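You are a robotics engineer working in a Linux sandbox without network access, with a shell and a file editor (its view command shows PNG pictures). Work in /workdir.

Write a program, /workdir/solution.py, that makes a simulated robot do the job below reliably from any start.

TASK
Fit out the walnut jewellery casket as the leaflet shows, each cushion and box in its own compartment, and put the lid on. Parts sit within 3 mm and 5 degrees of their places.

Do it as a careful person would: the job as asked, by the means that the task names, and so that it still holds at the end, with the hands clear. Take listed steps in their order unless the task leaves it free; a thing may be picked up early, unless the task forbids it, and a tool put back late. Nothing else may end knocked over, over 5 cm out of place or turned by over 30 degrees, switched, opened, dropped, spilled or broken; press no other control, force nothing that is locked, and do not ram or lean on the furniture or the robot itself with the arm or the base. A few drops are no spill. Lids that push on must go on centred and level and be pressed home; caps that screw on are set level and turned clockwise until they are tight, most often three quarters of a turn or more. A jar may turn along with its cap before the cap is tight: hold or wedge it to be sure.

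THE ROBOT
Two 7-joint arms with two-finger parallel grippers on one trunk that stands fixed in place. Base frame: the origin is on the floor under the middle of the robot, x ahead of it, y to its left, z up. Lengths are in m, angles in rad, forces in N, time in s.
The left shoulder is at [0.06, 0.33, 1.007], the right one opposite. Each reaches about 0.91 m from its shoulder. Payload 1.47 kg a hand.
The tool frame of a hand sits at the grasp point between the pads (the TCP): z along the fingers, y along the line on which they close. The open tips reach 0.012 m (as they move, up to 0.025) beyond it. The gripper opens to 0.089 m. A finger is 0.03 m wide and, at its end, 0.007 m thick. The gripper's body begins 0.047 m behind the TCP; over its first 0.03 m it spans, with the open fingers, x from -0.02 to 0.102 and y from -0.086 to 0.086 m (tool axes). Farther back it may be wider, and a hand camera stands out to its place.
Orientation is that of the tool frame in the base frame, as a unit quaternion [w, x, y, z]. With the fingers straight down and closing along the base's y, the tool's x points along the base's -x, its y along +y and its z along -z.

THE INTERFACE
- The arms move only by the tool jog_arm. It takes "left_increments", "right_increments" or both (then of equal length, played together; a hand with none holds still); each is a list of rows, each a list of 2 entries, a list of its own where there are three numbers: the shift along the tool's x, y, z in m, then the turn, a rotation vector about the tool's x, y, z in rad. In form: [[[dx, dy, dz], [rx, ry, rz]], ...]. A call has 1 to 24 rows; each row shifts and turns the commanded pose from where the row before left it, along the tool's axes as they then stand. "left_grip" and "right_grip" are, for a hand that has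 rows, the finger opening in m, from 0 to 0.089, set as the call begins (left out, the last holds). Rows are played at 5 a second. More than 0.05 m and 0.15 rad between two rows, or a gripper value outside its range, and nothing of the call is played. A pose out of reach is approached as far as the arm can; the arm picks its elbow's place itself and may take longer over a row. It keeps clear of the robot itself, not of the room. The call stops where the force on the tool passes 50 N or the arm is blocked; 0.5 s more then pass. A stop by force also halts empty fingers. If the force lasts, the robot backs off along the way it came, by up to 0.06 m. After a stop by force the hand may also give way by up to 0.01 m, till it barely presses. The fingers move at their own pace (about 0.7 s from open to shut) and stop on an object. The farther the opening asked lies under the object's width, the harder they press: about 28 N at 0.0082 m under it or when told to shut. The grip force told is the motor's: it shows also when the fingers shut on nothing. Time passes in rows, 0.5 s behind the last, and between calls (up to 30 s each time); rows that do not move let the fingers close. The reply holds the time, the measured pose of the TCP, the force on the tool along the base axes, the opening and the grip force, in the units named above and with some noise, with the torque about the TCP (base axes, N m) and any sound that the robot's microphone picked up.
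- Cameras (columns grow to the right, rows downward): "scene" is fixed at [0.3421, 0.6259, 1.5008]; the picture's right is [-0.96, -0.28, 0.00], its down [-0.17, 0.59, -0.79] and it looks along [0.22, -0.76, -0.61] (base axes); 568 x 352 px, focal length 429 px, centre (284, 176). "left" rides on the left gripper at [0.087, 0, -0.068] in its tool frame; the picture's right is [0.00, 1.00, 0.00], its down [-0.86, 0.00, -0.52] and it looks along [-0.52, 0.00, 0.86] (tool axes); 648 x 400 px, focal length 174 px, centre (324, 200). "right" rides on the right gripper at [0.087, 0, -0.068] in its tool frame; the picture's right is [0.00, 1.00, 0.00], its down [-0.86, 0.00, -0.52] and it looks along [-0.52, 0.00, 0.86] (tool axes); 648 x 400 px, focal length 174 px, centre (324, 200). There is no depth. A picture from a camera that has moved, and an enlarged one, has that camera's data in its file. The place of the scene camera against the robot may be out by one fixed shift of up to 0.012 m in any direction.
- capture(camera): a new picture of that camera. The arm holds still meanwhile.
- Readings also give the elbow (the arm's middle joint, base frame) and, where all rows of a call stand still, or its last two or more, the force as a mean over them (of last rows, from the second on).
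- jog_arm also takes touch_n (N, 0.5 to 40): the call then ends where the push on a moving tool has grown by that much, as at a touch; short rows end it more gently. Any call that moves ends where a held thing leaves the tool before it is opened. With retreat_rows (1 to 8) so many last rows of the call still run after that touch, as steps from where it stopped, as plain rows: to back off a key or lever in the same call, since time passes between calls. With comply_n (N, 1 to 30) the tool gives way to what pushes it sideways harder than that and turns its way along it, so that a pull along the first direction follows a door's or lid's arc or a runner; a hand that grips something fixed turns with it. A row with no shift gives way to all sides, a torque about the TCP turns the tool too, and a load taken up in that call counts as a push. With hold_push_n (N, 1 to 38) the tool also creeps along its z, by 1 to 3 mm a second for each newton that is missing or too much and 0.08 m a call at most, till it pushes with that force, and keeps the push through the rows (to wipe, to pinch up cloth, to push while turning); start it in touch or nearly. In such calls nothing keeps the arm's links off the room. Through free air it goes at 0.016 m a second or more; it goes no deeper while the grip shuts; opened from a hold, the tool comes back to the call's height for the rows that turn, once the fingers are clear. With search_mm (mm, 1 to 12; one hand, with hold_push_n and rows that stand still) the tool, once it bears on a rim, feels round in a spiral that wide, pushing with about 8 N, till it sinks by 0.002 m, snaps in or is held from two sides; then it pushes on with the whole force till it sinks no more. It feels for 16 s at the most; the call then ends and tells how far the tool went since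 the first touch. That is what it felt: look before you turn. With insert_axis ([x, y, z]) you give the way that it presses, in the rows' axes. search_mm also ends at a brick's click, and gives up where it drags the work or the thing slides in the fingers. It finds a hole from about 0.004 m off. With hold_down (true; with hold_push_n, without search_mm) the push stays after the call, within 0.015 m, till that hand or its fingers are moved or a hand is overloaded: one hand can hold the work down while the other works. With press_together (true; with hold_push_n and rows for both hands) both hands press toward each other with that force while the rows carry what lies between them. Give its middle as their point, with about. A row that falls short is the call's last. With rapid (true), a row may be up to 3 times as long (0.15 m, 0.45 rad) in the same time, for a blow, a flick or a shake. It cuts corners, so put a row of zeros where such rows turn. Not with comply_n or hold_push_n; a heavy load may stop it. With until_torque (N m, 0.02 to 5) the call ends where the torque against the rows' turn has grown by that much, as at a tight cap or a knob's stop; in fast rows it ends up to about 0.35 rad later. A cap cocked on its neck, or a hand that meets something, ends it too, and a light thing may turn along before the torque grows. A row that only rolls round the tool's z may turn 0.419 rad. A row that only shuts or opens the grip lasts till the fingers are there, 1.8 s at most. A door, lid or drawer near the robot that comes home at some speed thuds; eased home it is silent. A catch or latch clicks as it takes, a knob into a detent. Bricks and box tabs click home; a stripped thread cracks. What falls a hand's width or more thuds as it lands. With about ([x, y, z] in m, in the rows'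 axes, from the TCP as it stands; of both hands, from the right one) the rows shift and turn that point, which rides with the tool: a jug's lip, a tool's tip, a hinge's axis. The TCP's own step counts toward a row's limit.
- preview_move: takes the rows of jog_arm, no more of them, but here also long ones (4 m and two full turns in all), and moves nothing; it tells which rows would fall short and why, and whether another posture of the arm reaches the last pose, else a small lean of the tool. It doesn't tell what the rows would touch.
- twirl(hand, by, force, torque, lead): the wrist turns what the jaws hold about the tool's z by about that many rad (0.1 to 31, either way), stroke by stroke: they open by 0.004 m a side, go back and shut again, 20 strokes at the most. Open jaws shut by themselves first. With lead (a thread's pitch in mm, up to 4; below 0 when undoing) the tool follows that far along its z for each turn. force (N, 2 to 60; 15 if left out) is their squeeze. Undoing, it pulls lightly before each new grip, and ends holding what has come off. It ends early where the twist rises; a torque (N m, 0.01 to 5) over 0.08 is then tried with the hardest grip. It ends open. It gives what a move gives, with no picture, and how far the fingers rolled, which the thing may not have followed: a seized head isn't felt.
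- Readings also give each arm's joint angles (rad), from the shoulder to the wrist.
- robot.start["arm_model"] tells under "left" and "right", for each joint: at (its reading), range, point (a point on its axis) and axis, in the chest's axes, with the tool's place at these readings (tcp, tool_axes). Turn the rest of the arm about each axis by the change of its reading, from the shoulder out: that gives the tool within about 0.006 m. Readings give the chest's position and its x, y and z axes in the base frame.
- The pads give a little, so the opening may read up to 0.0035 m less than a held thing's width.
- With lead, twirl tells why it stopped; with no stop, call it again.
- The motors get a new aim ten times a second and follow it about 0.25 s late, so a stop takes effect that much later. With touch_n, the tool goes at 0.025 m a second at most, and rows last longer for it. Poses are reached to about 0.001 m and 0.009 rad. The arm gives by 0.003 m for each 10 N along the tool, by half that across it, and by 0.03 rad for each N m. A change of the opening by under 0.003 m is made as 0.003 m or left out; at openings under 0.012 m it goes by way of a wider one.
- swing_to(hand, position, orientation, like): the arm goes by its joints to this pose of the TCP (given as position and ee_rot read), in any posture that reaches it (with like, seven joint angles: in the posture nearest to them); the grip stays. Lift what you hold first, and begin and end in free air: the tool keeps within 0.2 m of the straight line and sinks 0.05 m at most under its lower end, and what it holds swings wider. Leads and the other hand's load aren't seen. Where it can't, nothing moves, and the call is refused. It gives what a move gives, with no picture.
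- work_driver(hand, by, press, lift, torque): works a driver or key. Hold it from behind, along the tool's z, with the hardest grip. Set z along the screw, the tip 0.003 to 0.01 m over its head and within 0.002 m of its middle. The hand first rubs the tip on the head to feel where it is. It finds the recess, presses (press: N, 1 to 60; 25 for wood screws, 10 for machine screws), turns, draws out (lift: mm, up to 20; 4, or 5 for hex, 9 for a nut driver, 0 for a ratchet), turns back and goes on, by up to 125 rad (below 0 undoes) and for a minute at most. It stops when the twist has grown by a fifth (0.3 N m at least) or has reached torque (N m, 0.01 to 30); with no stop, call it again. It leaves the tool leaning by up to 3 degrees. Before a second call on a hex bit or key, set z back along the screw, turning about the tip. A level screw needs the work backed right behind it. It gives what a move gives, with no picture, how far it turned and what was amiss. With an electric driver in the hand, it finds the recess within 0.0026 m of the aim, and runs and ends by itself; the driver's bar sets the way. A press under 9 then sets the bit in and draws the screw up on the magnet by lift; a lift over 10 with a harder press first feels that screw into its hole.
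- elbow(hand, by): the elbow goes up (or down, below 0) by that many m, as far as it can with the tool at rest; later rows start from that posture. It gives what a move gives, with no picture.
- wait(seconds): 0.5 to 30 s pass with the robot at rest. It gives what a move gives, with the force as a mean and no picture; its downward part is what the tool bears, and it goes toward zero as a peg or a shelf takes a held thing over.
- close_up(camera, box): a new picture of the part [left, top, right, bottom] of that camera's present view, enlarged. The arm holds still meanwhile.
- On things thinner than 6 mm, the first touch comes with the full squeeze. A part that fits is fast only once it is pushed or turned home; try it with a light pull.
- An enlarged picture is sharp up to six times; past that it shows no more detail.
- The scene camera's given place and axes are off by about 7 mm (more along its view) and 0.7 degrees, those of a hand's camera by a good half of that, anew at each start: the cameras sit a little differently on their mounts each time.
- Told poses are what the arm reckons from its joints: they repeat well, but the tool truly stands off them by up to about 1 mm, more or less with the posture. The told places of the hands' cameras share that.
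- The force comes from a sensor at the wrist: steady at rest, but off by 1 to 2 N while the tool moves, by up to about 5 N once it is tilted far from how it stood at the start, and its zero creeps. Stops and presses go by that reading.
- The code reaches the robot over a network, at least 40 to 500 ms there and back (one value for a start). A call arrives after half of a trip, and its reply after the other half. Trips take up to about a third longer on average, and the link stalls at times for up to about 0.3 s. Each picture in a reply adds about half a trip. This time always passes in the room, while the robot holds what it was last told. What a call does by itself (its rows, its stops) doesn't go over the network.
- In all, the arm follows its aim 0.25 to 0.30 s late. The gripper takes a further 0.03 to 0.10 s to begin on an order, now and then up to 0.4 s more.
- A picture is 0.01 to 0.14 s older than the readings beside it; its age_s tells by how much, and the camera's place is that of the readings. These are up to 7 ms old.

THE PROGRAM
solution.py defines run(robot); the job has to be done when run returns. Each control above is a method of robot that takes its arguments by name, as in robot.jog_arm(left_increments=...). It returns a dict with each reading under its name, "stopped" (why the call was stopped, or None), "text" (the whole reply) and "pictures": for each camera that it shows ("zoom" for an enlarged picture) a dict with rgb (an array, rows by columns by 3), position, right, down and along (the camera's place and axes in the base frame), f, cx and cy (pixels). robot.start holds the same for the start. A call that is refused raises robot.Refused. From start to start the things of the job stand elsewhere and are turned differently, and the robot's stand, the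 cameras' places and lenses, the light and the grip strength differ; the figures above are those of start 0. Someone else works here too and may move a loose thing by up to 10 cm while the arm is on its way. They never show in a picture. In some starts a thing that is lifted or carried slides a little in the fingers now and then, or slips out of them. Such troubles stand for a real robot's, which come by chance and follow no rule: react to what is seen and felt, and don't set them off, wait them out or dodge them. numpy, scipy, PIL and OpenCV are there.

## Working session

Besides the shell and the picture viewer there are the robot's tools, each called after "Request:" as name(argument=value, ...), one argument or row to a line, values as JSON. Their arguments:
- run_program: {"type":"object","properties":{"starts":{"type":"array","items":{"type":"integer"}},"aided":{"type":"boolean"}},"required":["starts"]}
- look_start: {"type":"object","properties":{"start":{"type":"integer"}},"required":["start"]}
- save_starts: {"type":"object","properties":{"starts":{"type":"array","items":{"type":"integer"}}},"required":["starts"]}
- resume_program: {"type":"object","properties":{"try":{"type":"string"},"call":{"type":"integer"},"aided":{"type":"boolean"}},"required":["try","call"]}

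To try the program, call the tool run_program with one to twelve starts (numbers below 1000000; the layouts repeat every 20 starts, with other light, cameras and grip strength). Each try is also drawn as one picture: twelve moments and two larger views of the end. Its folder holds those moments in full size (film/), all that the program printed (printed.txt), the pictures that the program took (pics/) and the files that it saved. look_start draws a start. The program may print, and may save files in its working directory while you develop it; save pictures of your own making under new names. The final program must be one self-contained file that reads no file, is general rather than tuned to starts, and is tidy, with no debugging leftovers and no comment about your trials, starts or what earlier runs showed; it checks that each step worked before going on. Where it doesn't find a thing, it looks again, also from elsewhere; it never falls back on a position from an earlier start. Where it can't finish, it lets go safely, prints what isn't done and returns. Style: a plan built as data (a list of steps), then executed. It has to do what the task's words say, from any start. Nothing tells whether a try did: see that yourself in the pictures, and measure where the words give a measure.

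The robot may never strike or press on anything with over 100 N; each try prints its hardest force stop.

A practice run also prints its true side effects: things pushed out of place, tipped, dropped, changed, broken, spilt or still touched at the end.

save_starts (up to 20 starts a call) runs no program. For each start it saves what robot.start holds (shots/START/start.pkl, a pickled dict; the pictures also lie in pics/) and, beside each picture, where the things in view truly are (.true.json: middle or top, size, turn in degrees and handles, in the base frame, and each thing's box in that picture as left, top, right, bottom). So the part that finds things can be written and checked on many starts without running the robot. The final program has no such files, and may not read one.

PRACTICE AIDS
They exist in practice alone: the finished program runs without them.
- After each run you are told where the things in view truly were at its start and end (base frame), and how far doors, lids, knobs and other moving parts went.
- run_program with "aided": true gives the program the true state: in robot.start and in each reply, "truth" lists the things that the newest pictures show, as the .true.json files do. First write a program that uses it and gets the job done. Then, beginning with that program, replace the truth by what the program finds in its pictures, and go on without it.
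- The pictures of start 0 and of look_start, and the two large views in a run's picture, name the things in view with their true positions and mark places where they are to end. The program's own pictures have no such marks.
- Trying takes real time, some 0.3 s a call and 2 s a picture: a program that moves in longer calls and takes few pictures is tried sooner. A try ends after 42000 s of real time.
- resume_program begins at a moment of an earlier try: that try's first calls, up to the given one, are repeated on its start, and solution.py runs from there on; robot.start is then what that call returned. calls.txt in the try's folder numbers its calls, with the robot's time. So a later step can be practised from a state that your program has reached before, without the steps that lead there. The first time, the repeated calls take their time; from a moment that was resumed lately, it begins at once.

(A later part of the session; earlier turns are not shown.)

View /workdir/runs/029_start315/film.png

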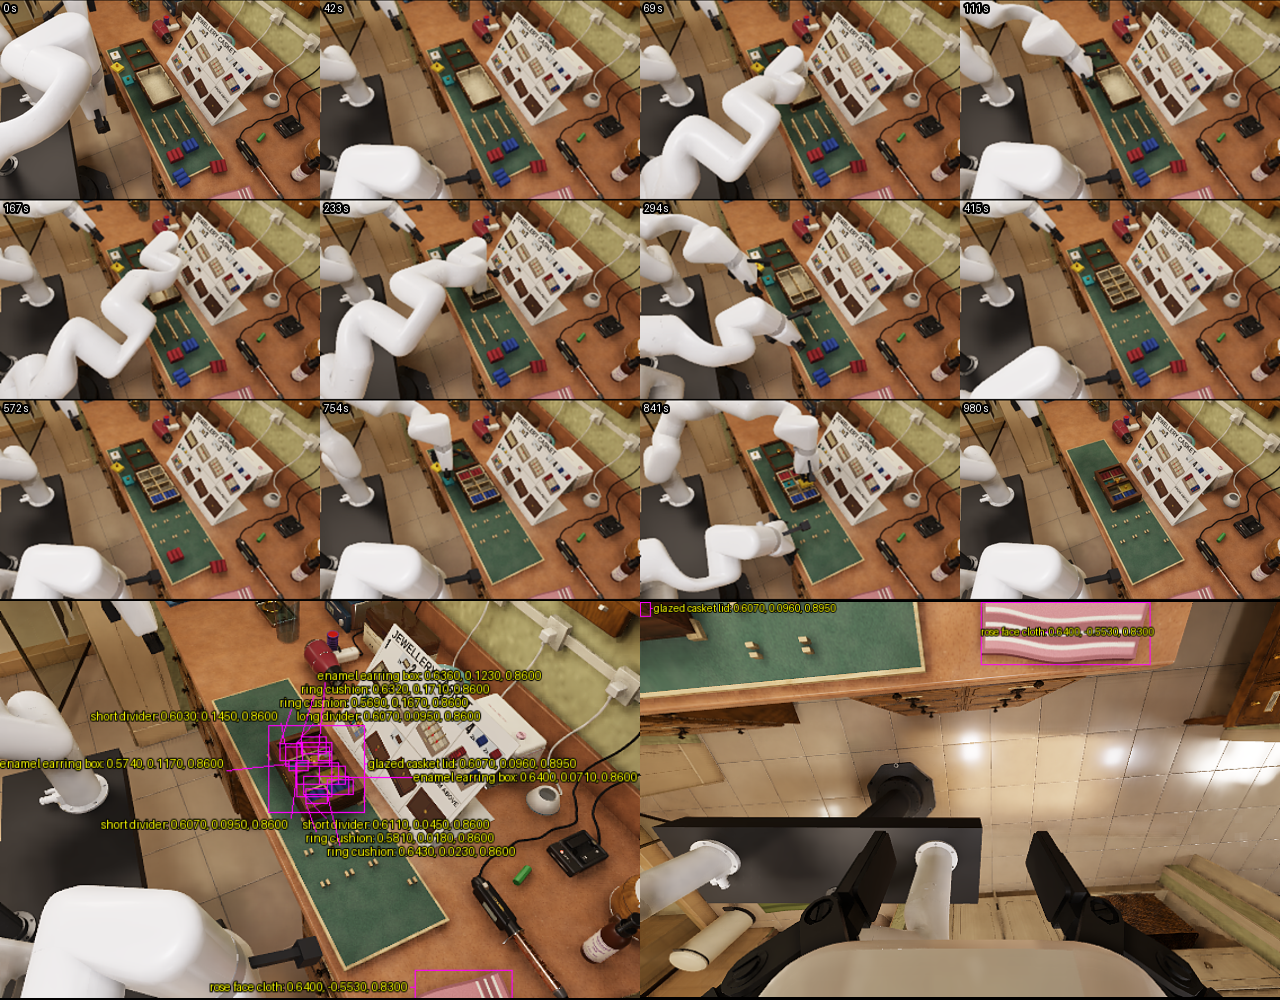

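View /workdir/v/a.png

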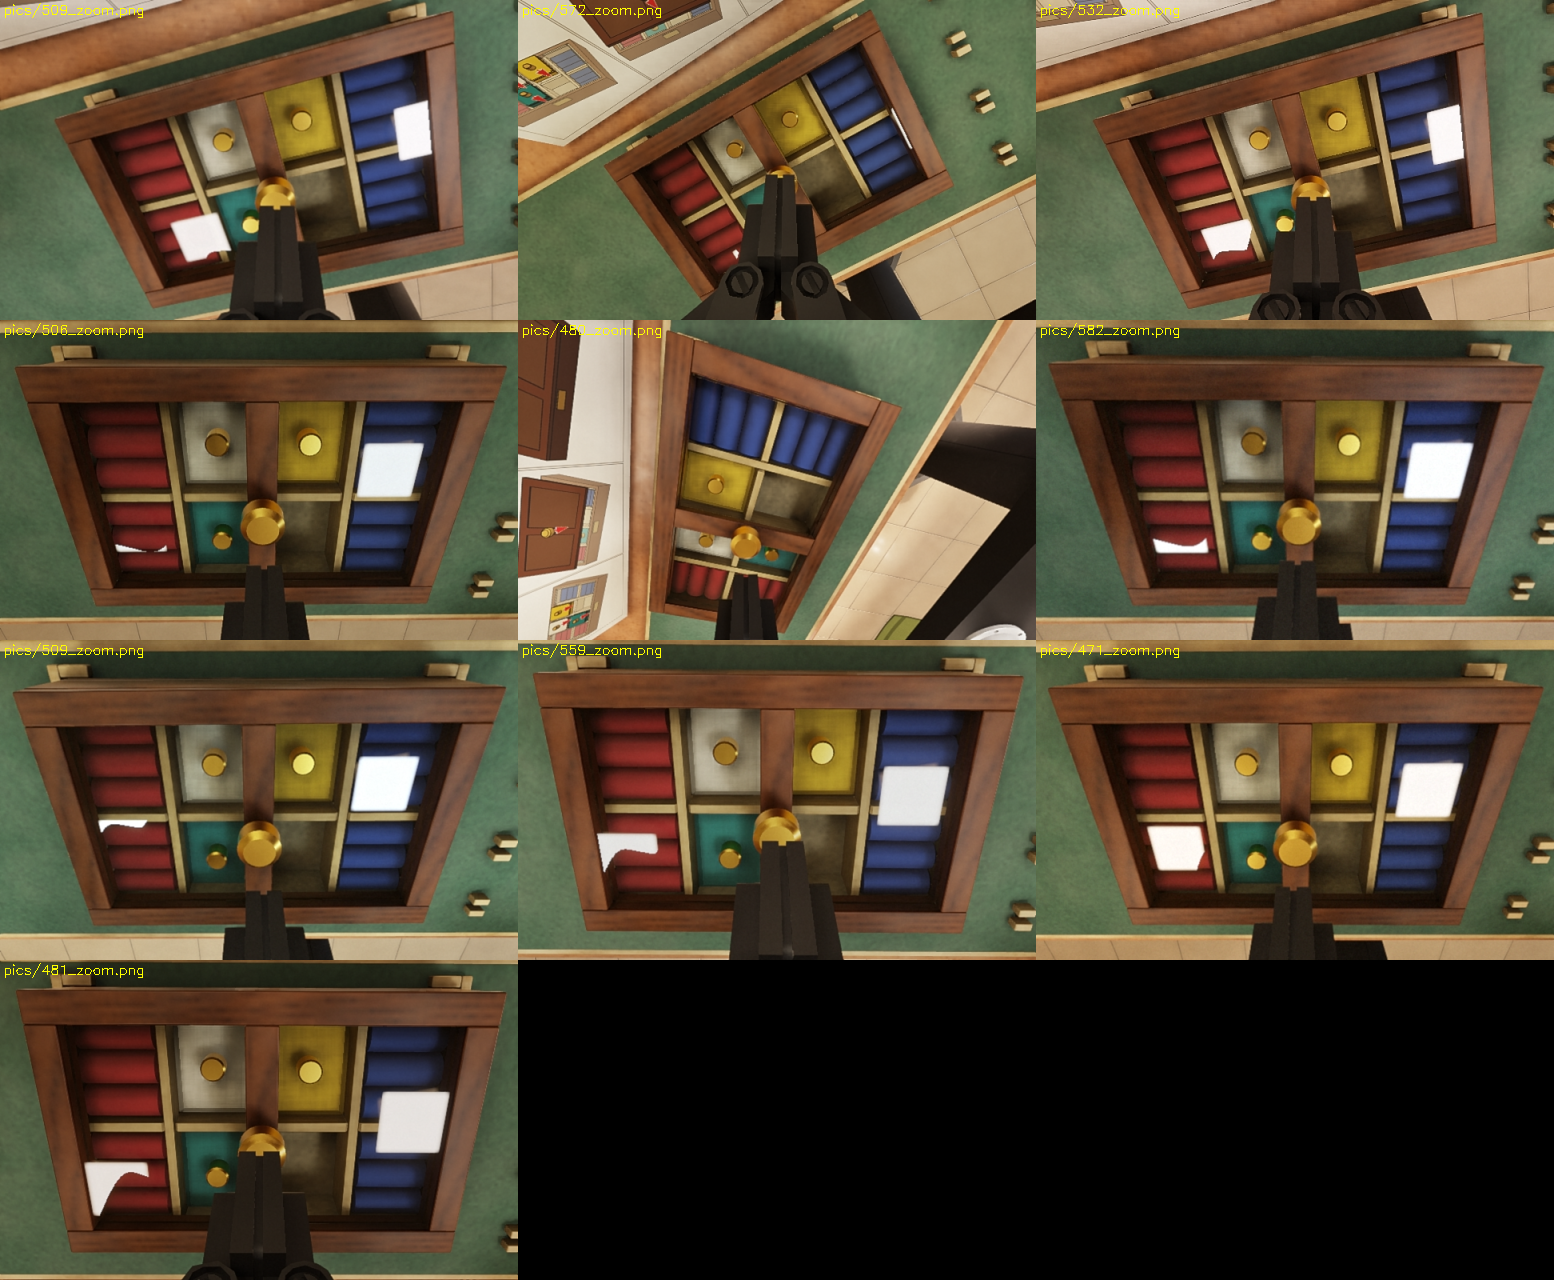

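```bash
cd /workdir && md5sum solution.py && grep -nE "open\(|pickle|np\.load|imread|imwrite|truth|TODO|debug" solution.py; grep -nE "^(import|from) " solution.py; grep -n "print(" solution.py; tail -75 solution.py
```

```text
e74bcd04bb8c1c824906035b648bebb2  solution.py
11:import contextlib
12:import functools
13:import itertools
14:from dataclasses import dataclass, field, replace
16:import cv2
17:import numpy as np
18:from scipy.ndimage import gaussian_filter1d
19:from scipy.optimize import least_squares
20:from scipy.spatial.transform import Rotation
1981:                print(f"{step}: {trouble}")
1994:        print("The casket is fitted out and its lid is on.")
1996:        print(f"Stopped: {trouble}. Not done: {'; '.join(map(str, todo))}")
    def is_done(self, step):
        return any(thing.placed and thing.kind is step.kind
                   and np.allclose(thing.pose[:3, 3], step.goal(self.bench)[:3, 3]) for thing in self.bench.things)

    def open_seats(self, kind):
        return [step.goal(self.bench) for step in PLAN if step.kind is kind and not self.is_done(step)]

    def settle(self, thing, push):
        """Finish a part that has fallen into a place of its kind. False if it lies in none."""
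        for seat, turn in itertools.product(self.open_seats(thing.kind), (np.eye(4), HALF_TURN)):
            seat = seat @ turn
            if thing.sits_at(seat) and not push:
                thing.pose, thing.placed = seat, True
                return True
            if np.all(np.abs(thing.offsets(seat)) < (5 * MM, 5 * MM, (GUIDED[thing.kind.form] + 2) * MM)):
                grasps = towards(seat, self.arms, top_holds(thing.kind))
                grasp = next(clear_at_goal(grasps, self.bench, thing.kind, self.bench.obstacles(thing)), grasps[0])
                self.travel(grasp.arm, grasp.at(grasp.goal, grasp.drop + 0.05), grasp.width + RELEASE_PLAY)
                self.in_work = thing
                self.confirm(grasp.arm, thing, seat, push)
                return True
        return False

    def attempt(self, step):
        """Bring a part to its place, or else to where it is better to take."""
        goal = step.goal(self.bench)
        thing = self.find(step.kind, goal)
        if self.settle(thing, step.push):
            return
        grasps = choose_moves(self.bench, self.arms, thing, goal)
        if not grasps:
            self.push_clear(thing)
            return
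        if len(grasps) > 1:
            self.hand_over(thing, *grasps)
        else:
            self.pick(thing, *grasps)
        if np.allclose(self.grasp.goal[:3, 3], goal[:3, 3]):
            self.insert()
            self.release()
            self.confirm(self.grasp.arm, thing, self.grasp.goal, step.push)
        else:
            self.put_down(self.grasp.goal)
            self.release()

    def carry_out(self, step):
        for arm in self.arms:
            arm.mishaps.clear()
        for number in range(TRIES):
            if self.is_done(step):
                return
            try:
                if number:
                    self.recover()
                self.attempt(step)
                self.in_work = None
            except Trouble as trouble:
                print(f"{step}: {trouble}")
        if not self.is_done(step):
            raise Hopeless(f"gave up after {TRIES} tries")


def run(robot):
    fitter = Fitter(robot)
    todo = list(PLAN)
    try:
        fitter.prepare()
        while todo:
            fitter.carry_out(todo[0])
            todo.pop(0)
        print("The casket is fitted out and its lid is on.")
    except (Trouble, Hopeless, robot.Refused) as trouble:
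        print(f"Stopped: {trouble}. Not done: {'; '.join(map(str, todo))}")
    finally:
        fitter.stand_clear()
```

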